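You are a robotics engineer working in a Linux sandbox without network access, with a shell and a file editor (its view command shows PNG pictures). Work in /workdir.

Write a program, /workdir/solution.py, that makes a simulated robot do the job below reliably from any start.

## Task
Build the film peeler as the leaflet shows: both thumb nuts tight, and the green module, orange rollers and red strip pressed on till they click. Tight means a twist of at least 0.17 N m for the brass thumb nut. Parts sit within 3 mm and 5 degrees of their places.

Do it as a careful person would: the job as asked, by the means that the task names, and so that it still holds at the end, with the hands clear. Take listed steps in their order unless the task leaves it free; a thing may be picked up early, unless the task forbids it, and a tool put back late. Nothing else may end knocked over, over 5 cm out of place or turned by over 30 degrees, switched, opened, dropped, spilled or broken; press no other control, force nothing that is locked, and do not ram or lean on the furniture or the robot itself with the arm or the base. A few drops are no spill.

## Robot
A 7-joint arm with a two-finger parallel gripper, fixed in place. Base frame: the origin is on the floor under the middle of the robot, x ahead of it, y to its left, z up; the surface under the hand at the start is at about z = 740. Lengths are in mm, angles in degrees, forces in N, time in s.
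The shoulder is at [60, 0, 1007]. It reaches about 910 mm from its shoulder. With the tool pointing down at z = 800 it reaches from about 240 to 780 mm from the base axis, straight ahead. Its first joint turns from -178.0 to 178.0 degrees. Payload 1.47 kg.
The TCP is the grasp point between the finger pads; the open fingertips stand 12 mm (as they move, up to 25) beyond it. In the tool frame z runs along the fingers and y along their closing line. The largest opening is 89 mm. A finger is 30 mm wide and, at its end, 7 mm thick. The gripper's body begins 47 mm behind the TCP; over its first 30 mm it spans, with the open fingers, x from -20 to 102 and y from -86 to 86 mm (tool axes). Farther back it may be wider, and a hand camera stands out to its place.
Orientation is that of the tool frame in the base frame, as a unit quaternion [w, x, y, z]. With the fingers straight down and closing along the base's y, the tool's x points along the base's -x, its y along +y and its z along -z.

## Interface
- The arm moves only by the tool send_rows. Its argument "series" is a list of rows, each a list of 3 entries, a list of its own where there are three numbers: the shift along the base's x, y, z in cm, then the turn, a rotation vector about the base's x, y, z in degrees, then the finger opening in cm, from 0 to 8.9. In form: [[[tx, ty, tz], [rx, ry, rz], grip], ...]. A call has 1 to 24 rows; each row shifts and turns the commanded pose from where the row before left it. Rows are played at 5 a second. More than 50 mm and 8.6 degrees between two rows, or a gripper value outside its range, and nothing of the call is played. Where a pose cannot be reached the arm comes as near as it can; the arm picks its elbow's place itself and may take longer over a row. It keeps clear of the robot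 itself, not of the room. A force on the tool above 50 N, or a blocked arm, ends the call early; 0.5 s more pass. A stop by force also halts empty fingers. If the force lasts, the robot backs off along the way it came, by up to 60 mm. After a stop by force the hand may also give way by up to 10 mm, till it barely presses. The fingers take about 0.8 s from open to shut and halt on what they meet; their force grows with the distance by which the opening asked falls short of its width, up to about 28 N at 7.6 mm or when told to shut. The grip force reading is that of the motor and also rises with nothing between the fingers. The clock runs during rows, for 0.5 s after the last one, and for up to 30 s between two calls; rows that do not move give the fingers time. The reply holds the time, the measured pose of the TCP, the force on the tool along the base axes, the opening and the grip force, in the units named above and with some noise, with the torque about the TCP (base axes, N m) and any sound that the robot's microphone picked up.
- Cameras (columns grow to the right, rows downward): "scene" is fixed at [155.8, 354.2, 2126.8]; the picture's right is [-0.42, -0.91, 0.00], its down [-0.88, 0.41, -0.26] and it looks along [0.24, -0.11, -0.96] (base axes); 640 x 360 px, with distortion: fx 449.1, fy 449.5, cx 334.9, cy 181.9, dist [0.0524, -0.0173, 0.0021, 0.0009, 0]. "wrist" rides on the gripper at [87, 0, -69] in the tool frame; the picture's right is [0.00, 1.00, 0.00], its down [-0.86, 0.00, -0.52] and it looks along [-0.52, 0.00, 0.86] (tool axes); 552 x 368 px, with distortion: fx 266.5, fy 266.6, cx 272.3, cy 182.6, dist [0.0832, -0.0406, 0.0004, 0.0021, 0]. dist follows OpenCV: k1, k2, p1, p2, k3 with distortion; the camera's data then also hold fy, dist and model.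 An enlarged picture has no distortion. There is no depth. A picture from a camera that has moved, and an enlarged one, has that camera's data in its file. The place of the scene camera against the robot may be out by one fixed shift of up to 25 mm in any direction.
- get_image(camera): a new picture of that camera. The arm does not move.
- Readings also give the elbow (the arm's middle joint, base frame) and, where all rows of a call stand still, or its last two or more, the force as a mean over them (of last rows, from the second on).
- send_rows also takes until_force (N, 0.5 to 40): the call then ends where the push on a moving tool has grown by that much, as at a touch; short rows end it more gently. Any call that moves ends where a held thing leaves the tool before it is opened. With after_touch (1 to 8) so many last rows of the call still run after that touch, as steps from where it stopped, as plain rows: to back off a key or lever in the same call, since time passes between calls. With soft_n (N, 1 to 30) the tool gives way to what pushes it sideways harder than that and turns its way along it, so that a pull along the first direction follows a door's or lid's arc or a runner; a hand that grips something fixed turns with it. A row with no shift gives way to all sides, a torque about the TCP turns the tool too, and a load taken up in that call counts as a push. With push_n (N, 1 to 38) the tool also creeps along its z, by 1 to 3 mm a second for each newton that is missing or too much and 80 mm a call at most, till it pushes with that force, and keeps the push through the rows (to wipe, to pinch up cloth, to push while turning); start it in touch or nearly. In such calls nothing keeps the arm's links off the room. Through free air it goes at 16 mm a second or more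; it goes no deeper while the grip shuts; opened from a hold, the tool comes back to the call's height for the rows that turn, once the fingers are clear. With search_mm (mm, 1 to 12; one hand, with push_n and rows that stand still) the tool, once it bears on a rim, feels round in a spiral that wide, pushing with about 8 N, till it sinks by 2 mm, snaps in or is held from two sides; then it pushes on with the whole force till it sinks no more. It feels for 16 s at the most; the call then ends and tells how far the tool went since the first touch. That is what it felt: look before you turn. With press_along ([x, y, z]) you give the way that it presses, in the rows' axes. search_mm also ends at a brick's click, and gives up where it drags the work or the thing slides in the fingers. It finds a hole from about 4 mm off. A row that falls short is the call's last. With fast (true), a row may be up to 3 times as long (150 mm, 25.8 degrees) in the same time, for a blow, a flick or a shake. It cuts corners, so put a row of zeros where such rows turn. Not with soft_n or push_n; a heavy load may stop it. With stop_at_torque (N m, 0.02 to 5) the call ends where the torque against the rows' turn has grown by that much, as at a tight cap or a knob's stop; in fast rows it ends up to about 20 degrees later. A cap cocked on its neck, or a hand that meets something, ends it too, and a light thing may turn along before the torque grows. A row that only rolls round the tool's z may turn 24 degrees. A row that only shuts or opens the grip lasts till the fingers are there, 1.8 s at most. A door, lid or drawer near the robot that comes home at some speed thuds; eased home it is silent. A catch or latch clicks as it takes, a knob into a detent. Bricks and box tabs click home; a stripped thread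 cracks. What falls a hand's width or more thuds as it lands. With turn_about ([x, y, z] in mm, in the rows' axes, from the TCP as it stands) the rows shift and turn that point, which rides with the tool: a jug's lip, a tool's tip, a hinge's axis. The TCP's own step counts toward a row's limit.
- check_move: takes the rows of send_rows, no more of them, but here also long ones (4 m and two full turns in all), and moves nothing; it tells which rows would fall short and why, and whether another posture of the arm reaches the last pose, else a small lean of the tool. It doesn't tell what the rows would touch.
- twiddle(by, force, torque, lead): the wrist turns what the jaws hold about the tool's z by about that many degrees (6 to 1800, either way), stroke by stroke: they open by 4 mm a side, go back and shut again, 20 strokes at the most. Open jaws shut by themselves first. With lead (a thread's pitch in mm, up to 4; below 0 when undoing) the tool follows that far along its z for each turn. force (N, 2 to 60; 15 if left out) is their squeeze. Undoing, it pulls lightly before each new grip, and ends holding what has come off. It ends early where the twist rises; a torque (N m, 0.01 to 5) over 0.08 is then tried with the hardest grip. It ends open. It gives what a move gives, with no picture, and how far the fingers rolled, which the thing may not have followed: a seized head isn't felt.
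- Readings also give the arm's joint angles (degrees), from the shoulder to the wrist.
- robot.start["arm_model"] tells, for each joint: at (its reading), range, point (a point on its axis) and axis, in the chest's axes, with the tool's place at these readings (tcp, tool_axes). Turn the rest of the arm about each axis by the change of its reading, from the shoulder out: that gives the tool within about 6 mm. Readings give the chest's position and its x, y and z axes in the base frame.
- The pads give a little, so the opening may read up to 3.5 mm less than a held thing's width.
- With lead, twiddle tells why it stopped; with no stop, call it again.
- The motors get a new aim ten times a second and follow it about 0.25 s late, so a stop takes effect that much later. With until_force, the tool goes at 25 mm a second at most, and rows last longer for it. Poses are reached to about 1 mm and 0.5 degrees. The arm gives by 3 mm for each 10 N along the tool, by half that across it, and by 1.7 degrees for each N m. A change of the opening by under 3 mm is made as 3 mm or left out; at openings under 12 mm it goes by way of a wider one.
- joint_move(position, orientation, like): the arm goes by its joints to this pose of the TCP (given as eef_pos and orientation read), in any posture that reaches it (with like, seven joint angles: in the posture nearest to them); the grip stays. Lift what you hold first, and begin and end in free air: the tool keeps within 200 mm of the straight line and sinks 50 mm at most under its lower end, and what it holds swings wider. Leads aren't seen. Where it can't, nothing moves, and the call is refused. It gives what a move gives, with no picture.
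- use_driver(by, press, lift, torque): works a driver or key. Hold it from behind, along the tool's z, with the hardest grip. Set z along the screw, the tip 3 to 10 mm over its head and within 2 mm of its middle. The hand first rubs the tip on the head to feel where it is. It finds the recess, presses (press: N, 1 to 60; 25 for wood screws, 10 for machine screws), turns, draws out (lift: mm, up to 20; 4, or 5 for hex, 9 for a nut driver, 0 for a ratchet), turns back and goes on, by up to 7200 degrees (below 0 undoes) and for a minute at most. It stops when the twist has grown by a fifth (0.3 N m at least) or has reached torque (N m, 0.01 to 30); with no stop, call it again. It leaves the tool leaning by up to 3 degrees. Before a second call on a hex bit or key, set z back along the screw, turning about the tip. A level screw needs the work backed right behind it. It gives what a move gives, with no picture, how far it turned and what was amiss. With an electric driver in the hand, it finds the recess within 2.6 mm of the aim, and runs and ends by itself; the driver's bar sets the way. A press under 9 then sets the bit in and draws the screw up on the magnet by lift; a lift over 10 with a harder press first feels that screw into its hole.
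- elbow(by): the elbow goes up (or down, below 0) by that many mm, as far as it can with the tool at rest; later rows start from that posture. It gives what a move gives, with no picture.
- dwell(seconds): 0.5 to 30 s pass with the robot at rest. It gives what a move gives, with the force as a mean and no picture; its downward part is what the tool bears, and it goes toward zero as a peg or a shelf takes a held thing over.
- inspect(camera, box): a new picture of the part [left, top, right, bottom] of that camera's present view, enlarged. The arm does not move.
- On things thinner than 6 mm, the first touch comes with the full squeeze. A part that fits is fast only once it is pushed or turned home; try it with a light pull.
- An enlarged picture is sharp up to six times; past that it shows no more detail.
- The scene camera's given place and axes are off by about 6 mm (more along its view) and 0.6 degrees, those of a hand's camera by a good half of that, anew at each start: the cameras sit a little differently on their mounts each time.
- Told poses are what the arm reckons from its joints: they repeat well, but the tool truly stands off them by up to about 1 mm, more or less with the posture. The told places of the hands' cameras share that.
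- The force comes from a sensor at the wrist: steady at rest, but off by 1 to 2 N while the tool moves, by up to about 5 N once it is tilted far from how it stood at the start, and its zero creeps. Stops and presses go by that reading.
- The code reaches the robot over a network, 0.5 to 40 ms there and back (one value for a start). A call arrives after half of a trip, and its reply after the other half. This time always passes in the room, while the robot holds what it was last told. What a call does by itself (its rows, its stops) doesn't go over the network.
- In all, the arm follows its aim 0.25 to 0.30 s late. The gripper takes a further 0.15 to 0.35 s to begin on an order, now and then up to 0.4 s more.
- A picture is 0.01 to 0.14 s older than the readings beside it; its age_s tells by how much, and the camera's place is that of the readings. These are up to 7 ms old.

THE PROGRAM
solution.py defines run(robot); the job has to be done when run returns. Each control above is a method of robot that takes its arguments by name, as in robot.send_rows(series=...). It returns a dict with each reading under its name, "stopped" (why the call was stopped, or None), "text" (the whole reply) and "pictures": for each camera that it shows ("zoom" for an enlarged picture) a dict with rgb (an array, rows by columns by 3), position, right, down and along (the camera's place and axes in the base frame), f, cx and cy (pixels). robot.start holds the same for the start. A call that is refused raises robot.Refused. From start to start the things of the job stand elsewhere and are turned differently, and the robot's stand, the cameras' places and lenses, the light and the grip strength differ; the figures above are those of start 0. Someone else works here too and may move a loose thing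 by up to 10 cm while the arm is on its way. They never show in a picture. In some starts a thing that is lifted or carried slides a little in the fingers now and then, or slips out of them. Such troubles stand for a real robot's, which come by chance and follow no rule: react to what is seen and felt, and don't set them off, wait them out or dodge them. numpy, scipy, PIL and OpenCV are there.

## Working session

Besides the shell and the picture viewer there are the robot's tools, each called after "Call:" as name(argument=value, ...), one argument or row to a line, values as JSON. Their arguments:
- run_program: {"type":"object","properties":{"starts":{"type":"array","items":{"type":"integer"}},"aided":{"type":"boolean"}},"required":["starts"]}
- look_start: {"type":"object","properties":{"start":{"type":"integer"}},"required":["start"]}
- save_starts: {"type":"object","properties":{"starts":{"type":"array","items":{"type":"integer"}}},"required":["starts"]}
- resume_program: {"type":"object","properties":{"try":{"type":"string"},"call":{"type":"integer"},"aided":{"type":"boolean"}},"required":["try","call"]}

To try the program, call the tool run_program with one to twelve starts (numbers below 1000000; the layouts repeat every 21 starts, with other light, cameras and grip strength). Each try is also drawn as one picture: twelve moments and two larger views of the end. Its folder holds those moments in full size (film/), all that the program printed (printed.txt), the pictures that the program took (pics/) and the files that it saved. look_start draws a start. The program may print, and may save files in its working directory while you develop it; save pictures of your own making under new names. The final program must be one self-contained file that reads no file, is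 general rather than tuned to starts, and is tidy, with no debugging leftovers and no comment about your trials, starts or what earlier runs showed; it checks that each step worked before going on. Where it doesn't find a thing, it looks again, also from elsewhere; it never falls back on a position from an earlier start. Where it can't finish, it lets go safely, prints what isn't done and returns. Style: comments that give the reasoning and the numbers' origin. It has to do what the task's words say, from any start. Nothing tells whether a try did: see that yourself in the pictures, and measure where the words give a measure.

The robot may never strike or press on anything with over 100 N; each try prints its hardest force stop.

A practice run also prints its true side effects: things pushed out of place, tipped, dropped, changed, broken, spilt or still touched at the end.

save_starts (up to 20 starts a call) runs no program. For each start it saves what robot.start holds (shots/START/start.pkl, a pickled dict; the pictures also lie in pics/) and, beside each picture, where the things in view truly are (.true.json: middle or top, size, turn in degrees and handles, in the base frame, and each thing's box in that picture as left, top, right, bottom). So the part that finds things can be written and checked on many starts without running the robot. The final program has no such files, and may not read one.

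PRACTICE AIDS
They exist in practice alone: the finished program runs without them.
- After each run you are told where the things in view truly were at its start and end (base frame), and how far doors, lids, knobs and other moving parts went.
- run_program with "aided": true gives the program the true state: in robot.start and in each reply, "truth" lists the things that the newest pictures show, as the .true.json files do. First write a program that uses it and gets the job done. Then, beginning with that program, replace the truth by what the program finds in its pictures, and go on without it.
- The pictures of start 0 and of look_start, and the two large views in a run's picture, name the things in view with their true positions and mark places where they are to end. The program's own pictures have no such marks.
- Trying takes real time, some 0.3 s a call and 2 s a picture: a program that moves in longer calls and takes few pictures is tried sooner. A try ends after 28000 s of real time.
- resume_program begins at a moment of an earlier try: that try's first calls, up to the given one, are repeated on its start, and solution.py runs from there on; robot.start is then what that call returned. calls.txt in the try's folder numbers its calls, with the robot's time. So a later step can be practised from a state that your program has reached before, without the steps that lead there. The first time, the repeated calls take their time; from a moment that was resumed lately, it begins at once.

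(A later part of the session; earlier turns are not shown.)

```bash
cd /workdir; cat src/a_geom.py src/b_parts.py src/c_hand.py
```

```text
import itertools
import re
from dataclasses import dataclass, replace
from functools import cached_property, lru_cache

import cv2
import numpy as np
from scipy.optimize import least_squares
from scipy.spatial.transform import Rotation


# ---------------------------------------------------------------------------
# Poses are 4 x 4 matrices; lengths are in mm, angles in degrees.
# ---------------------------------------------------------------------------

def pose(at=(0, 0, 0), rot=None):
    matrix = np.eye(4)
    matrix[:3, 3] = at
    if rot is not None:
        matrix[:3, :3] = rot
    return matrix


def spin(vector):
    """Rotation matrix of a rotation vector in degrees."""
    return cv2.Rodrigues(np.radians(np.asarray(vector, float)))[0]


def turn_of(rot):
    """Rotation vector, in degrees, of a rotation matrix."""
    return Rotation.from_matrix(rot).as_rotvec(degrees=True)


def flat(x, y, z, yaw=0.0):
    return pose((x, y, z), spin((0, 0, yaw)))


def nudge(six):
    """Pose of a shift and a rotation vector."""
    return pose(six[:3], spin(six[3:]))


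def inv(matrix):
    rot = matrix[:3, :3].T
    return pose(-rot @ matrix[:3, 3], rot)


def apply(matrix, points):
    return np.asarray(points, float) @ matrix[:3, :3].T + matrix[:3, 3]


def yaw_of(matrix):
    return np.degrees(np.arctan2(matrix[1, 0], matrix[0, 0]))


def lean_of(matrix):
    """Angle between a pose's z and the z of the frame that it is given in."""
    return np.degrees(np.arccos(np.clip(matrix[2, 2], -1, 1)))


def wrap(angle, period=360.0):
    return (angle + period / 2) % period - period / 2


def norm(vector):
    return float(np.linalg.norm(vector))


# ---------------------------------------------------------------------------
# Shapes: convex solids (what hides and what collides) and edges (what is seen).
# ---------------------------------------------------------------------------

def rectangle(x, y, width, depth):
    return np.array([[-1, -1], [1, -1], [1, 1], [-1, 1]]) * [width / 2, depth / 2] + [x, y]


def polygon(x, y, radius, sides):
    angles = (np.arange(sides) + 0.5) * 2 * np.pi / sides
    return np.c_[np.cos(angles), np.sin(angles)] * radius + [x, y]


class Solid:
    """A convex outline (counter-clockwise) drawn up from z0 to z1."""

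    def __init__(self, outline, z0, z1, colour):
        outline = np.asarray(outline, float)
        self.colour = colour
        self.corners = np.vstack([np.c_[outline, np.full(len(outline), z)] for z in (z0, z1)])
        sides = np.roll(outline, -1, 0) - outline
        outward = np.c_[sides[:, 1], -sides[:, 0]] / np.linalg.norm(sides, axis=1)[:, None]
        self.normals = np.vstack([np.c_[outward, np.zeros(len(outline))], [0, 0, -1], [0, 0, 1]])
        self.offsets = np.r_[(outward * outline).sum(1), -z0, z1]

    def wire(self, step):
        """Points along all edges."""
        low, high = np.split(self.corners, 2)
        ends = zip(np.vstack([low, high, low]),
                   np.vstack([np.roll(low, 1, 0), np.roll(high, 1, 0), high]))
        return np.vstack([np.linspace(a, b, int(norm(b - a) / step) + 1, endpoint=False)
                          for a, b in ends])

    def gap(self, points):
        """Roughly the points' distances from the solid; below 0 inside."""
        return (points @ self.normals.T - self.offsets).max(1)

    def hides(self, points, eye, margin):
        """Which sight lines from the points to the eye cross the solid, grown by margin."""
        start = points @ self.normals.T - (self.offsets + margin)
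        rate = (eye - points) @ self.normals.T
        cut = -start / np.where(np.abs(rate) < 1e-9, 1e-9, rate)
        enter = np.where(rate <= -1e-9, cut, 0).max(1)
        leave = np.where(rate > -1e-9, cut, 1).min(1)
        return enter < leave


class Shape:
    """Solids and edges of one thing; z = 0 is the face that it stands on."""

    def __init__(self, step=2.0):
        self.step = step
        self.solids, self.shafts = [], []
        self.points, self.tangents = np.zeros((0, 3)), np.zeros((0, 3))

    def _add(self, points, tangents):
        self.points = np.vstack([self.points, points])
        self.tangents = np.vstack([self.tangents, np.broadcast_to(tangents, points.shape)])

    def line(self, a, b, trim=1.0):
        """A straight edge, less trim at both ends, where corners are rounded or blurred."""
        a, b = np.asarray(a, float), np.asarray(b, float)
        length = norm(b - a)
        count = max(1, int((length - 2 * trim) / self.step + 0.63))
        along = trim + (np.arange(count) + 0.5) / count * (length - 2 * trim)
        self._add(a + along[:, None] * (b - a) / length, (b - a) / length)

    def rim(self, outline, z, trim=1.0):
        for a, b in zip(outline, np.roll(outline, -1, 0)):
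            self.line([*a, z], [*b, z], trim)

    def circle(self, x, y, radius, z):
        count = 12 if radius < 3.7 else 24
        spokes = polygon(0, 0, 1, count)
        self._add(np.c_[spokes * radius + [x, y], np.full(count, z)],
                  np.c_[-spokes[:, 1], spokes[:, 0], np.zeros(count)])

    def block(self, outline, z0, z1, colour, rims=(), uprights=False, trim=1.0):
        self.solids.append(Solid(outline, z0, z1, colour))
        for z in rims:
            self.rim(outline, z, trim)
        if uprights:
            for corner in outline:
                self.line([*corner, z0], [*corner, z1])

    def drum(self, x, y, radius, z0, z1, colour, rims=(), flanks=True):
        self.solids.append(Solid(polygon(x, y, radius, 12), z0, z1, colour))
        for z in rims:
            self.circle(x, y, radius, z)
        if flanks:
            self.shafts.append((x, y, radius, z0, z1))

    def edges(self, eye):
        """Points and tangents of all edges, with the drums' flanks as seen from eye."""
        points, tangents = [self.points], [self.tangents]
        for x, y, radius, z0, z1 in self.shafts:
            distance = norm(eye[:2] - [x, y])
            if distance < 3 * radius:
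                continue
            count = max(1, int((z1 - z0) / self.step - 0.37))
            heights = z0 + 1 + (np.arange(count) + 0.5) / count * (z1 - z0 - 2)
            for side in (-1, 1):
                angle = np.arctan2(eye[1] - y, eye[0] - x) + side * np.arccos(radius / distance)
                foot = [x + radius * np.cos(angle), y + radius * np.sin(angle)]
                points.append(np.c_[np.tile(foot, (count, 1)), heights])
                tangents.append(np.tile([0.0, 0.0, 1.0], (count, 1)))
        return np.vstack(points), np.vstack(tangents)

    def hides(self, points, eye, margin):
        hidden = np.zeros(len(points), bool)
        for solid in self.solids:
            hidden |= solid.hides(points, eye, margin)
        return hidden

    def gap(self, points):
        return min((solid.gap(points).min() for solid in self.solids if len(points)),
                   default=np.inf)

    @cached_property
    def corners(self):
        return np.vstack([solid.corners for solid in self.solids])

    @cached_property
    def wire(self):
        return np.vstack([solid.wire(2 * self.step) for solid in self.solids])

    @cached_property
    def bounds(self):
        return self.corners.min(0), self.corners.max(0)

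    @cached_property
    def size(self):
        return self.bounds[1] - self.bounds[0]


def distance(a, a_pose, b, b_pose, limit=20.0):
    """The gap between two placed shapes, as far as it is under limit."""
    gaps = [limit]
    for one, other, relative in ((a, b, inv(b_pose) @ a_pose), (b, a, inv(a_pose) @ b_pose)):
        points = apply(relative, one.wire)
        low, high = other.bounds
        gaps.append(other.gap(points[((points > low - limit) & (points < high + limit)).all(1)]))
    return min(gaps)


# ---------------------------------------------------------------------------
# The peeler. Its frame lies in the middle of the base plate's top, with x from
# lane 1 to lane 4 and y towards the plug. Every part is described in the axes
# that it has once fitted. Sizes were measured in enlarged pictures.
# ---------------------------------------------------------------------------

PLATE = 16.0                                    # the plate's top above the table
LANES = 36.7 * np.array([-1.5, -0.5, 0.5, 1.5])
POST_Y, PIN_TOP, POST_TOP = 5.55, 56.7, 28.0
STUDS, STUD_Y, STUD_TOP = (-90.0, 90.0), -36.9, 43.7
PLUG_Y, PLUG_TOP = 43.05, 7.0
FRAME_Y, FRAME_TOP = -26.6, 12.0
SHAFT_Y, SHAFT_TOP = 8.0, 34.0


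def base_shape():
    shape = Shape(3.0)
    shape.block(rectangle(0, 0, 210, 116), -PLATE, -1, "pale")
    shape.rim(rectangle(0, 0, 211.5, 117.45), -1.15, trim=3)        # the edge is rounded
    for x in LANES:
        shape.drum(x, POST_Y, 8.2, 0, POST_TOP - 8, None, flanks=False)
        shape.drum(x, POST_Y, 7.55, POST_TOP - 8, POST_TOP, None, rims=[POST_TOP], flanks=False)
        shape.drum(x, POST_Y, 2.9, POST_TOP, PIN_TOP - 1.5, None)
    for x in STUDS:
        shape.drum(x, STUD_Y, 2.95, 0, STUD_TOP - 1.5, None)
        shape.circle(np.sign(x) * 96.15, 49.1, 2.9, -0.5)
    plug = np.array([[-15.95, -4.6], [15.95, -4.6], [19.7, 4.6], [-19.7, 4.6]]) + [0, PLUG_Y]
    shape.block(plug, 0, PLUG_TOP, "black", rims=[PLUG_TOP])
    return shape


def module_shape():
    shape = Shape()
    shape.block(rectangle(0, 0, 49.6, 21.65), 0, 12, "black", rims=[1.5])
    shape.block(rectangle(0, 0, 49.5, 24.35), 12, 14, "green", rims=[14], trim=2)
    shape.block(rectangle(-2.5, 0, 12.9, 10.4), 14, 16, "black", rims=[16])
    shape.drum(14.8, 0, 5.95, 14, 18.75, "brass", rims=[18.75], flanks=False)
    shape.drum(14.8, 0, 5.25, 18.75, 20, "brass", rims=[20], flanks=False)
    shape.drum(-16.8, 2, 3.95, 14, 19.6, None, rims=[19.6], flanks=False)
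    return shape


def frame_shape():
    shape = Shape(2.5)
    sides = [-100.6, *(x + side * 9.7 for x in LANES for side in (-1, 1)), 100.6]
    for left, right in zip(sides[::2], sides[1::2]):
        shape.block(rectangle((left + right) / 2, 0, right - left, 43.3), 0, FRAME_TOP, "black")
    for y in (-19.15, 19.15):
        shape.block(rectangle(0, y, 201.2, 5), 0, FRAME_TOP, "black")
    for z in (0.5, FRAME_TOP):
        shape.rim(rectangle(0, 0, 201.2, 43.3), z, trim=4)
        for x in LANES:
            shape.rim(rectangle(x, 0, 19.4, 33.3), z, trim=2)
    for x in (-89.4, 89.4):
        shape.drum(x, -9.5, 8.8, FRAME_TOP, 24, "black", rims=[24])
        shape.circle(x, -9.5, 3.7, 24)
    return shape


def servo_shape():
    shape = Shape()
    outline = rectangle(0, 0, 17.9, 31.1)
    shape.block(outline, 0, 4.5, "black", rims=[0, 4.5])
    shape.block(outline, 4.5, 23.95, "blue", rims=[23.95], uprights=True)
    shape.drum(0, SHAFT_Y, 6.95, 23.95, 27.3, "blue", rims=[27.3])
    shape.drum(0, SHAFT_Y, 2.7, 27.3, SHAFT_TOP, "brass", rims=[SHAFT_TOP])
    return shape


def bar_shape():
    shape = Shape(2.5)
    shape.block(rectangle(0, 0, 197, 13.6), 0, 8, "steel", rims=[0, 8], trim=2)
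    for x in (-89.5, 89.5):
        shape.circle(x, 0, 3.7, 8)
    return shape


def nut_shape():
    shape = Shape()
    shape.drum(0, 0, 7.2, 0, 5.1, "brass", rims=[0.3])
    shape.drum(0, 0, 12.2, 5.1, 14, "brass", rims=[5.1, 14])
    shape.circle(0, 0, 3.2, 14)
    shape.circle(0, 0, 3.5, 0)
    return shape


def pinch_shape():
    shape = Shape()
    shape.drum(0, 0, 10, 0, 2, "pale", flanks=False)
    shape.drum(0, 0, 12.9, 2, 11.25, "black", rims=[2, 11.25])
    shape.drum(0, 0, 10, 11.25, 12.1, "pale", rims=[12.1], flanks=False)
    shape.drum(0, 0, 7.5, 12.1, 21, "pale", rims=[21])
    shape.circle(0, 0, 3.3, 21)
    return shape


def drive_shape():
    shape = Shape()
    shape.drum(0, 0, 10.4, 0, 12.2, "orange", rims=[0.4, 12.2])
    shape.drum(0, 0, 6.95, 12.2, 19.8, "orange", rims=[19.8])
    shape.drum(0, 0, 6.05, 19.8, 21, "orange", rims=[21], flanks=False)
    return shape


def strip_shape():
    shape = Shape(2.5)
    shape.block(rectangle(0, 0, 132.4, 13.9), 0, 10, "red", rims=[0, 10], trim=2)
    return shape


@dataclass
class Hold:
    """A way to grip a part, in the part's axes."""
    width: float                # between the pads
    tips: float                 # the fingertips' height above the part's underside
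    heading: float = 90.0       # where the tool's x (the camera's side) points
    period: float = 180.0       # it serves as well after this turn; 0 for any turn
    at: tuple = (0.0, 0.0)      # the middle of the grip
    slack: float = 5.0          # room left beside each pad when open


@dataclass(eq=False)
class Kind:
    name: str
    shape: Shape
    colour: str                 # the colour that it is found by
    period: float               # it looks the same after this turn; 0 if it is round
    seats: tuple = ()           # where it belongs on the peeler
    mouth: float = 0.0          # its underside's height where it first meets its pin or pocket
    hold: Hold = None           # the grip for fitting it
    spares: tuple = ()          # further grips, to fetch it from an awkward place
    clicks: bool = False


BASE = Kind("base", base_shape(), "pale", 360)
MODULE = Kind(
    "green module", module_shape(), "green", 360, [(0, PLUG_Y + 0.8, 0)], PLUG_TOP,
    Hold(49.7, 4, period=360), [Hold(49.7, 3), Hold(23.9, 3, heading=0)], clicks=True)
# Across its width the frame cannot be fitted, as a finger would land on the posts;
# so the fingers go into the two middle pockets and take the web between them.
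FRAME = Kind(
    "frame", frame_shape(), "black", 360, [(0, FRAME_Y, 0)], STUD_TOP,
    Hold(17.5, 2.5, period=360, slack=3),
    [Hold(44, 2.5, heading=0, at=(x, 0)) for x in (0, -35, 35)])
# The tips stay above the frame, and the shaft faces the camera.
SERVO = Kind(
    "servo", servo_shape(), "blue", 360, [(x, FRAME_Y, 0) for x in LANES], FRAME_TOP,
    Hold(17.75, 13.5, period=360, slack=3.5), [Hold(17.75, 6), Hold(31.7, 6, heading=0)])
BAR = Kind(
    "clamp bar", bar_shape(), "steel", 180, [(0, STUD_Y, 24)], STUD_TOP,
    Hold(14, 3, heading=0, slack=3),
    [Hold(14, 2, heading=0, at=(x, 0)) for x in (0, -35, 35)])
NUT = Kind(
    "thumb nut", nut_shape(), "brass", 0, [(x, STUD_Y, 32) for x in STUDS], STUD_TOP,
    Hold(24.6, 4, period=0), [Hold(24.6, 3, period=0)])
PINCH = Kind(
    "pinch roller", pinch_shape(), "black", 0, [(x, POST_Y, POST_TOP) for x in LANES], PIN_TOP,
    Hold(15, 13.6, period=0, slack=3.5), [Hold(26, 2.5, period=0)])
# Held 3.5 mm off centre, so that the pads' back edges clear the pinch roller.
DRIVE = Kind(
    "orange roller", drive_shape(), "orange", 0,
    [(x, FRAME_Y + SHAFT_Y, 28.8) for x in LANES], SHAFT_TOP,
    Hold(14, 13.6, period=0, at=(0, -3.5), slack=3.5), [Hold(20.6, 2.5, period=0)], clicks=True)
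STRIP = Kind(
    "red strip", strip_shape(), "red", 180, [(0, POST_Y, 50)], PIN_TOP,
    Hold(14, 2.5, heading=0, slack=3.5),
    [Hold(14, 2, heading=0, at=(x, 0)) for x in (0, -35, 35)], clicks=True)
LEAFLET_ORDER = (MODULE, FRAME, SERVO, BAR, NUT, PINCH, DRIVE, STRIP)


@dataclass(eq=False)
class Thing:
    kind: Kind
    pose: np.ndarray
    score: float = 1.0          # how well the pictures bear it out, 0 to 1


# ---------------------------------------------------------------------------
# The hand, in the tool's axes, as measured in pictures of it.
# ---------------------------------------------------------------------------

WIDEST = 89.0
PAD = 15.0                                      # half a finger's width
DOWN = np.diag([1.0, -1.0, -1.0])               # fingers down, the camera on the +x side
MOUNT = pose((86.6, 0, -68), np.array(          # the wrist camera's nominal place
    [[0, 1, 0], [-0.8561, 0, -0.5168], [-0.5168, 0, 0.8561]]).T)


def fingertip(gap):
    """How far the tips stand beyond the TCP: they swing on 55 mm links, from 12 to 25 mm."""
    return np.sqrt(55 ** 2 - (gap / 2 - 9) ** 2) - 30.04


def attitude(heading, tilt=0.0):
    """The tool pointing down, its x along heading, then tipped so that it points that way."""
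    return spin((0, 0, heading)) @ spin((0, -tilt, 0)) @ DOWN


def heading_of(tool):
    """Read from the closing line, which tilting leaves level."""
    return np.degrees(np.arctan2(tool[0, 1], -tool[1, 1]))


@lru_cache(maxsize=None)
def finger_shape(gap):
    shape, tip = Shape(), fingertip(gap)
    # Pad, its backing, the knuckle and two steps of the link: width, y from the pad's face, z.
    for width, inner, outer, top, bottom in ((2 * PAD, 0, 7, 38, 0), (18, 0, 14, 38, 7),
                                             (30, 0, 22, 70, 36), (16, 0, 37, 60, 46),
                                             (16, 0, 52, 100, 57)):
        for side in (-1, 1):
            middle = side * (gap / 2 + (inner + outer) / 2)
            shape.block(rectangle(0, middle, width, outer - inner), tip - top, tip - bottom, None)
    return shape


@lru_cache(maxsize=None)
def hand_shape(gap):
    shape = Shape(2.5)
    shape.solids += finger_shape(gap).solids
    shape.block(rectangle(0, 0, 54, 104), -100, -47, None)      # body
    shape.block(rectangle(0, 0, 80, 110), -190, -100, None)     # body and flange
    shape.block(rectangle(-43, 0, 28, 50), -121, -82, None)     # the box at its back
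    shape.block(rectangle(92, 0, 40, 30), -102, -64, None)      # camera
    shape.block(rectangle(55, 0, 50, 12), -130, -85, None)      # camera stalk
    return shape
```

```bash
cd /workdir; cat src/d_vision.py src/e_arm.py
```

```text
# ---------------------------------------------------------------------------
# Pictures: colours find a thing, its edges tell where exactly it is.
# ---------------------------------------------------------------------------

def square(size):
    return np.ones((int(size) | 1, int(size) | 1), np.uint8)


def grow(mask, pixels):
    return cv2.dilate(mask.astype(np.uint8), square(2 * pixels + 1)) > 0


def shrink(mask, pixels):
    return ~grow(~mask, pixels)


class Picture:
    """A picture of the wrist camera; error is how the camera truly sits off its told place."""

    def __init__(self, data, error, gap):
        self.rgb = np.asarray(data["rgb"])
        self.size = np.array(self.rgb.shape[1::-1])
        axes = np.c_[data["right"], data["down"], data["along"]]
        self.told = pose(data["position"], Rotation.from_matrix(axes).as_matrix())
        self.error = error
        self.tool = self.told @ inv(MOUNT)
        self.fingers = finger_shape(round(gap))
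        self.focus = np.array([data["f"], data.get("fy", data["f"])])
        self.centre = np.array([data["cx"], data["cy"]])
        self.dist = np.asarray(data.get("dist", np.zeros(5)), float)
        self.colours = {}

    @property
    def camera(self):
        return self.told @ self.error

    @property
    def eye(self):
        return self.camera[:3, 3]

    def project(self, seen):
        """Pixels of points in the camera's axes; what is far out of view stays out."""
        x, y = (seen[:, :2] / np.maximum(seen[:, 2:], 1.0)).T
        k1, k2, p1, p2, _ = self.dist
        r2 = np.minimum(x * x + y * y, 1.8)
        radial = 1 + k1 * r2 + k2 * r2 * r2
        bent = np.c_[x * radial + 2 * p1 * x * y + p2 * (r2 + 2 * x * x),
                     y * radial + 2 * p2 * x * y + p1 * (r2 + 2 * y * y)]
        return np.clip(bent * self.focus + self.centre, -4000, 4000)

    def pixels(self, points):
        return self.project(apply(inv(self.camera), points))

    def shows(self, pixels, border=0):
        return ((pixels >= border) & (pixels <= self.size - 1 - border)).all(1)

    def scale(self, point):
        """Pixels per mm at a point."""
        return self.focus[0] / max(apply(inv(self.camera), point)[2], 1.0)

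    def onto(self, pixels, z):
        """Where the sight lines through pixels meet the level z."""
        lens = np.diag([*self.focus, 1.0])
        lens[:2, 2] = self.centre
        ideal = cv2.undistortPoints(np.asarray(pixels, float)[:, None], lens, self.dist)[:, 0]
        rays = np.c_[ideal, np.ones(len(ideal))] @ self.camera[:3, :3].T
        return self.eye + rays * ((z - self.eye[2]) / np.minimum(rays[:, 2], -0.05))[:, None]

    def paint(self, shape, place):
        """For each pixel the number of the solid that it shows, or -1."""
        canvas = np.full(self.rgb.shape[:2], -1, np.int16)
        corners = [apply(place, solid.corners) for solid in shape.solids]
        for index in np.argsort([points[:, 2].mean() for points in corners]):
            hull = cv2.convexHull((self.pixels(corners[index]) * 8).round().astype(np.int32))
            cv2.fillConvexPoly(canvas, hull, int(index), shift=3)
        return canvas

    @cached_property
    def open_view(self):
        """The pixels that the fingers do not cover."""
        return ~grow(self.paint(self.fingers, self.tool) >= 0, 5)

    @cached_property
    def contrast(self):
        """The square root evens out the grain between dark and bright areas."""
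        return cv2.GaussianBlur(np.sqrt(self.rgb.astype(np.float32) + 4) * 16, (0, 0), 0.7)

    def tones(self):
        """Redness, blueness and brightness as logarithms, so that shade changes only the last."""
        log = np.log(cv2.GaussianBlur(self.rgb.astype(np.float32), (0, 0), 0.8) + 8)
        return log[..., 0] - log[..., 1], log[..., 2] - log[..., 1], log.mean(2)

    def table_tint(self):
        """The bluish table fills most of a picture taken from above; it is the white reference."""
        red, blue, _ = (tone[self.open_view] for tone in self.tones())
        bluer = blue - red / 2 > np.percentile(blue - red / 2, 50)
        return np.median(red[bluer]), np.median(blue[bluer])

    def sort_colours(self, tint, level):
        """Masks by colour; the limits lie between the tones that the parts show."""
        red, blue, light = self.tones()
        red, blue = red - tint[0], blue - tint[1]
        cool = cv2.GaussianBlur(blue - red / 2, (0, 0), 1.0)
        strong = np.maximum(np.abs(red), np.abs(blue)) > 0.2
        plain = (np.abs(cool) < 0.036) & (np.abs(red) < 0.07) & self.open_view
        scale = self.focus[0] / (self.eye[2] - level)
        smooth = cv2.medianBlur(light, 5)
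        usual = np.percentile(light[plain], 60) if plain.any() else light.max()
        # Shade is soft and wide; black things are dark against their own surroundings.
        around = cv2.morphologyEx(np.minimum(smooth, usual), cv2.MORPH_CLOSE, square(90 * scale))
        dark = light - np.maximum(around, usual - 0.5) < -0.38
        gleam = light - cv2.morphologyEx(smooth, cv2.MORPH_OPEN, square(30 * scale)) > 0.3
        table = plain & ~dark
        grey = ~strong & ~dark & ((cool < -0.036) | gleam)
        wide = cv2.morphologyEx((~table).astype(np.uint8), cv2.MORPH_OPEN, square(32 * scale))
        masks = {
            "table": table,
            "black": dark & ~strong,
            "pale": grey,
            "steel": grey & (wide == 0),
            "blue": blue - red > 0.16,
            "green": (red < -0.12) & (blue < -0.05),
            "red": (red > 0.35) & (blue > -0.38 * red),
            "orange": (red > 0.2) & (blue <= -0.38 * red) & (blue > -2.3 * red),
            "brass": (blue < -0.3) & (blue <= -2.3 * red) & (red > -0.1),
        }
        self.colours = {name: mask & self.open_view for name, mask in masks.items()}

    def find_edges(self, pixels, normals, span):
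        """How far along each normal the best edge within span lies, and how strong it is."""
        steps = np.arange(-span - 1.5, span + 1.51, 0.5)
        tangents = normals[:, ::-1] * [-1, 1]
        line = pixels[:, None] + normals[:, None] * steps[None, :, None]
        profile = np.mean([cv2.remap(self.contrast, (line + side * tangents[:, None]).astype(
            np.float32), None, cv2.INTER_CUBIC, borderMode=cv2.BORDER_REPLICATE)
            for side in (-1.2, 0, 1.2)], axis=0)
        slope = np.linalg.norm(profile[:, 2:] - profile[:, :-2], axis=2)
        before, here, after = slope[:, :-2], slope[:, 1:-1], slope[:, 2:]
        peaks = here * ((here >= after) & (here > before))
        steps = steps[2:-2]
        best = np.arange(len(pixels)), (peaks * np.exp(-(steps / span) ** 2)).argmax(1)
        bend = np.minimum(before[best] - 2 * here[best] + after[best], -1e-3)
        between = np.clip(0.25 * (before[best] - after[best]) / bend, -0.25, 0.25)
        return steps[best[1]] + between, peaks[best]

    def best_shift(self, pixels, normals, span, step):
        """The shift within span that lays the most points on edges of their own direction."""
        soft = cv2.GaussianBlur(self.contrast, (0, 0), 0.6 * step)
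        dx, dy = (cv2.Sobel(soft, cv2.CV_32F, *order) * step / 8 for order in ((1, 0), (0, 1)))
        energy = (dx * dx + dy * dy).sum(2) + 5.0 ** 2
        doubled = np.dstack([(dx * dx - dy * dy).sum(2), 2 * (dx * dy).sum(2)]) / energy[..., None]
        wanted = np.c_[normals[:, 0] ** 2 - normals[:, 1] ** 2, 2 * normals.prod(1)]
        count = int(np.ceil(span / step))
        shifts = step * np.array(list(itertools.product(range(-count, count + 1), repeat=2)))
        found = cv2.remap(doubled, (pixels + shifts[:, None]).astype(np.float32), None,
                          cv2.INTER_LINEAR)
        return shifts[np.maximum((found * wanted).sum(2), 0).sum(1).argmax()]


def visible_edges(picture, thing, others):
    """The thing's edge points in view: in its own axes, as pixels, and their normals there."""
    shape, camera = thing.kind.shape, inv(picture.camera) @ thing.pose
    eye = inv(camera)[:3, 3]
    points, tangents = shape.edges(eye)
    pixels = picture.project(apply(camera, points))
    along = picture.project(apply(camera, points + 0.1 * tangents)) - pixels
    length = np.linalg.norm(along, axis=1) + 1e-9
    seen = picture.shows(pixels, 4) & (length > 0.02 * picture.scale(thing.pose[:3, 3]))
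    seen[seen] = ~shape.hides(points[seen], eye, -0.3)
    screens = [(picture.fingers, picture.tool)] + [(o.kind.shape, o.pose) for o in others]
    for screen, place in screens:
        relative = inv(place) @ thing.pose
        seen[seen] = ~screen.hides(apply(relative, points[seen]), apply(relative, eye), 0.3)
    return points[seen], pixels[seen], (along[:, ::-1] * [1, -1] / length[:, None])[seen]


def slide_onto_edges(picture, thing, reach, others):
    """The thing shifted sideways, by up to reach, to where its outline matches best."""
    points, pixels, normals = visible_edges(picture, thing, others)
    if len(points) < 8:
        return thing
    middle = apply(thing.pose, points.mean(0))
    scale = picture.scale(middle)
    some = slice(None, None, len(points) // 200 + 1)
    step = max(1.0, scale * max(0.35, reach / 20))
    shift = picture.best_shift(pixels[some], normals[some], reach * scale, step)
    moved = picture.onto(picture.pixels(middle[None]) + shift, middle[2])[0] - middle
    return Thing(thing.kind, pose(moved) @ thing.pose)


def fit(pictures, thing, spread, reach, others=()):
    """Lays the thing's edges on those in the pictures.

    spread tells how far it may well be off along and about each level axis and the upright
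    (0: not at all), reach how far off its edges are looked for. The score is the share of its
    visible edges that the pictures show where they should be.
    """
    spread = np.array(spread, float)
    free, pivot = np.flatnonzero(spread), flat(*thing.pose[:3, 3], yaw_of(thing.pose))
    start, six = inv(pivot) @ thing.pose, np.zeros(6)
    if reach > 1.5:
        slid = slide_onto_edges(pictures[0], thing, reach, others)
        six[:2] = (inv(pivot) @ slid.pose)[:2, 3] * (spread[:2] > 0)
    score = 0.0
    for span in (0.6 * reach, 0.4 * reach, 1.2, 0.8, 0.5, 0.4):
        thing, matches, count = Thing(thing.kind, pivot @ nudge(six) @ start), [], 0
        for picture in pictures:
            points, pixels, normals = visible_edges(picture, thing, others)
            count += len(points)
            if len(points):
                scale = picture.scale(apply(thing.pose, points.mean(0)))
                width = max(1.5, min(span, reach) * scale)
                offsets, strength = picture.find_edges(pixels, normals, width)
                good = strength > 4
                # An edge is good to 0.25 pixels, the shapes to 0.1 mm.
                noise = np.hypot(0.25, 0.1 * scale) / np.minimum(1, strength[good] / 20)
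                matches.append((picture, points[good], normals[good], noise, width,
                                (pixels + normals * offsets[:, None])[good]))
        if sum(len(match[1]) for match in matches) < 8:
            return Thing(thing.kind, thing.pose, 0.0)

        def misses(six):
            place = pivot @ nudge(six) @ start
            return np.concatenate([((picture.pixels(apply(place, points)) - found) * normals).sum(1)
                                   for picture, points, normals, _, _, found in matches])

        noise = np.concatenate([match[3] for match in matches])
        width = np.concatenate([np.full(len(match[1]), match[4]) for match in matches])
        miss = misses(six)
        slopes = np.array([(misses(six + 1e-3 * np.eye(6)[i]) - miss) * 1e3 for i in free]).T
        for _ in range(4):
            # Neighbouring points err together, so all count as some 30 separate ones.
            weight = min(1, 30 / len(miss)) / noise ** 2 / (1 + (miss / (0.35 * width)) ** 2)
            prior = 1 / spread[free] ** 2
            change = -np.linalg.solve(slopes.T @ (slopes * weight[:, None]) + np.diag(prior),
                                      slopes.T @ (weight * miss) + prior * six[free])
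            six[free] += change
            miss = miss + slopes @ change
        score = (np.abs(miss) < 0.55 * width).sum() / count
    return Thing(thing.kind, pivot @ nudge(six) @ start, score)


def likeness(picture, thing):
    """The share of the thing that is in view, and how well the colours in and round it match."""
    shape, colours = thing.kind.shape, picture.colours
    painted = picture.paint(shape, thing.pose)
    whole = painted >= 0
    corners = picture.pixels(apply(thing.pose, shape.corners))
    if not whole.any():
        return 0.0, 0.0
    in_view = picture.shows(corners).mean() * picture.open_view[whole].mean()
    hits = []
    for colour in {solid.colour for solid in shape.solids} - {None}:
        area = np.isin(painted, [i for i, s in enumerate(shape.solids) if s.colour == colour])
        area &= picture.open_view
        if area.any():
            hits.append((area.sum() ** 0.5, grow(colours[colour], 1)[area].mean()))
    ring = grow(whole, 7) & ~grow(whole, 4) & picture.open_view
    if not hits or not ring.any():
        return in_view, 0.0
    weights, shares = zip(*hits)
    return in_view, np.average(shares, weights=weights) * min(1, colours["table"][ring].mean() / 0.6)


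def guesses(picture, kind, level):
    """Poses worth trying, for each patch of the kind's colour that is of about its size."""
    length, width = np.sort(kind.shape.size[:2])[::-1]
    top = level + PLATE if kind is BASE else level + 0.6 * kind.shape.size[2]
    joined = cv2.morphologyEx(picture.colours[kind.colour].astype(np.uint8), cv2.MORPH_CLOSE,
                              square(3))
    for contour in cv2.findContours(joined, cv2.RETR_LIST, cv2.CHAIN_APPROX_NONE)[0]:
        if len(contour) < 14 or cv2.contourArea(contour, oriented=True) > 0:
            continue
        spots = picture.onto(contour[:, 0], top)[:, :2].astype(np.float32)
        middle, sides, angle = cv2.minAreaRect(spots)
        angle += 90 * (sides[1] > sides[0])
        spare = 0.7 * kind.shape.size[2] + 8
        if not (0.6 * length < max(sides) < length + spare
                and 0.4 * width < min(sides) < width + spare):
            continue
        # A long thing may be partly hidden, so it is also laid against either end of the patch.
        missing = (length - max(sides)) / 2
        shifts = (0, -missing, missing) if length > 100 and abs(missing) > 4 else (0,)
        turns = np.arange(0, kind.period or 1, 180 if length > 40 else 30)
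        z = level + PLATE if kind is BASE else level
        yield [flat(*middle, z, angle) @ flat(shift, 0, 0, turn)
               for shift in shifts for turn in turns]


def lying(kind):
    """The spread for fitting a thing that lies on the table."""
    return 10, 10, 0, 0, 0, 20 * bool(kind.period)


def detect(picture, kind, level):
    """The things of a kind that stand on the table in a picture."""
    found = []
    for poses in guesses(picture, kind, level):
        if max(likeness(picture, Thing(kind, place))[1] for place in poses[:2] + poses[-2:]) < 0.3:
            continue
        trials = []
        for place in poses:
            thing = fit([picture], Thing(kind, place), lying(kind), 8 if kind is BASE else 4)
            in_view, match = likeness(picture, thing)
            if in_view > 0.6 and match > 0.6 and thing.score > 0.35:
                trials.append(Thing(kind, thing.pose, in_view * (match + thing.score) / 2))
        found += sorted(trials, key=lambda thing: thing.score)[-1:]
    return found


# ---------------------------------------------------------------------------
# The arm.
# ---------------------------------------------------------------------------

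SHOULDER = np.array([60.0, 0.0, 1007.0])


class Trouble(Exception):
    """A step did not work."""


def bearing(point):
    """The direction from the arm's first axis to a point."""
    return np.degrees(np.arctan2(point[1] - SHOULDER[1], point[0] - SHOULDER[0]))


def roll_of(tool):
    """About what the last joint has to turn, from the camera facing away from the robot."""
    return wrap(heading_of(tool) - bearing(tool[:3, 3]))


def in_reach(tool):
    """By the arm's model the wrist lies 247 mm behind the TCP and 76 mm aside, and comes 649 mm
    from the shoulder; the last joint turns 175 degrees. A little of both is kept in hand."""
    ray = tool[:3, 3] - SHOULDER
    span = np.hypot(ray @ tool[:3, 2] - 247, norm(np.cross(ray, tool[:3, 2])) - 76)
    return span < 639 and abs(roll_of(tool)) < 165


def backed(tool, by):
    return tool @ pose((0, 0, -by))


def raised(place, by):
    return pose((0, 0, by)) @ place


def between(start, goal, shares):
    """Poses on the straight line; the tool turns the way that the last joint allows."""
    swing = roll_of(goal) - roll_of(start) + bearing(goal[:3, 3]) - bearing(start[:3, 3])
    rest = turn_of(spin((0, 0, -swing)) @ goal[:3, :3] @ start[:3, :3].T)
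    return [pose(start[:3, 3] + share * (goal - start)[:3, 3],
                 spin((0, 0, share * swing)) @ spin(share * rest) @ start[:3, :3])
            for share in shares]


def steps_for(start, goal, shift, turn):
    """How many steps of at most shift and turn lead from start to goal."""
    first, second = between(start, goal, (0, 0.01))
    angle = 100 * norm(turn_of(second[:3, :3] @ first[:3, :3].T))
    return max(1, int(np.ceil(max(norm((goal - start)[:3, 3]) / shift, angle / turn))))


class Arm:
    """Moves the tool, in the frame in which the wrist camera's places are told."""

    def __init__(self, robot):
        self.robot, self.reply = robot, robot.start
        self.camera_error = np.eye(4)
        told = self._picture(robot.start, "wrist").tool
        self.offset = np.array(robot.start["eef_pos"]) - told[:3, 3]
        self.opening = WIDEST
        self.clicks = 0                         # how many have been heard
        self._lost_track()

    @property
    def tool(self):
        w, x, y, z = self.reply["orientation"]
        return pose(self.reply["eef_pos"] - self.offset,
                    Rotation.from_quat([x, y, z, w]).as_matrix())

    @property
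    def gap(self):
        return self.reply["finger_gap"]

    def _lost_track(self):
        self.aim, self.readings = self.tool, 1

    def _keep_track(self):
        """Rows count from the commanded pose, which is not told. Readings scatter round it by
        half a millimetre, so it is reckoned from the rows and from the mean of the readings."""
        self.readings = min(self.readings + 1, 8)
        self.aim = between(self.aim, self.tool, [1 / self.readings])[0]

    def call(self, control, **arguments):
        """Uses a control that finds its own end."""
        self.reply = getattr(self.robot, control)(**arguments)
        self._lost_track()
        return self.reply

    def play(self, poses, **options):
        """Sends poses as rows; returns why they were stopped, or None."""
        for first in range(0, len(poses), 24):
            rows = []
            for place in poses[first:first + 24]:
                rows.append([((place - self.aim)[:3, 3] / 10).tolist(),
                             turn_of(place[:3, :3] @ self.aim[:3, :3].T).tolist(),
                             self.opening / 10])
                self.aim = place
            self.reply = self.robot.send_rows(series=rows, **options)
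            self.clicks += bool(re.search("heard.*(snap|click)", self.reply["text"]))
            if self.reply["stopped"] or "push_n" in options:
                self._lost_track()
                return self.reply["stopped"]
        if norm(self.reply["force"]) < 4:
            self._keep_track()
        return None

    def move(self, goal, speed=45.0):
        """Through free air, easing in and out; speed is the longest row."""
        count = steps_for(self.aim, goal, speed / 1.6, 8.2 / 1.6)
        shares = (1 - np.cos(np.pi * np.arange(1, count + 1) / count)) / 2
        stopped = self.play(between(self.aim, goal, shares))
        if stopped:
            raise Trouble(f"the arm was stopped: {stopped}")

    def feel(self, goal, force, speed):
        """Goes towards goal until the tool touches something; returns whether it did."""
        count = steps_for(self.aim, goal, speed, 4)
        shares = np.arange(1, count + 1) / count
        return bool(self.play(between(self.aim, goal, shares), until_force=force))

    def push(self, force, **options):
        self.play([self.aim] * 6, push_n=force, **options)

    def grip(self, opening):
        self.opening = float(np.clip(opening, 0, WIDEST))
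        self.play([self.aim] * 2)

    def unwind(self, goal):
        """To a pose in free air by the joints, with the elbow up and the wrist straight, which
        leaves the last joint the most room to both sides."""
        x, y, z, w = Rotation.from_matrix(goal[:3, :3]).as_quat()
        like = [bearing(goal[:3, 3]), 10, 0, 100, 0, 70, -roll_of(goal)]
        self.call("joint_move", position=(goal[:3, 3] + self.offset).tolist(),
                  orientation=[w, x, y, z], like=[float(angle) for angle in like])

    def _picture(self, reply, name):
        return Picture(reply["pictures"][name], self.camera_error, self.gap)

    def picture(self):
        return self._picture(self.robot.get_image(camera="wrist"), "wrist")

    def enlarged(self, picture, thing, margin):
        """An enlarged picture of a thing, from where picture was taken."""
        corners = picture.pixels(apply(thing.pose, thing.kind.shape.corners))
        low, high = np.clip([corners.min(0), corners.max(0)], 0, picture.size)
        wanted = (high - low + 2 * margin * picture.scale(thing.pose[:3, 3])) / picture.size
        size = picture.size * np.clip(wanted.max(), 1 / 6, 1)       # sharp up to six times
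        corner = np.clip((low + high - size) / 2, 0, picture.size - size)
        box = [int(value) for value in (*corner, *(corner + size))]
        return self._picture(self.robot.inspect(camera="wrist", box=box), "zoom")
```

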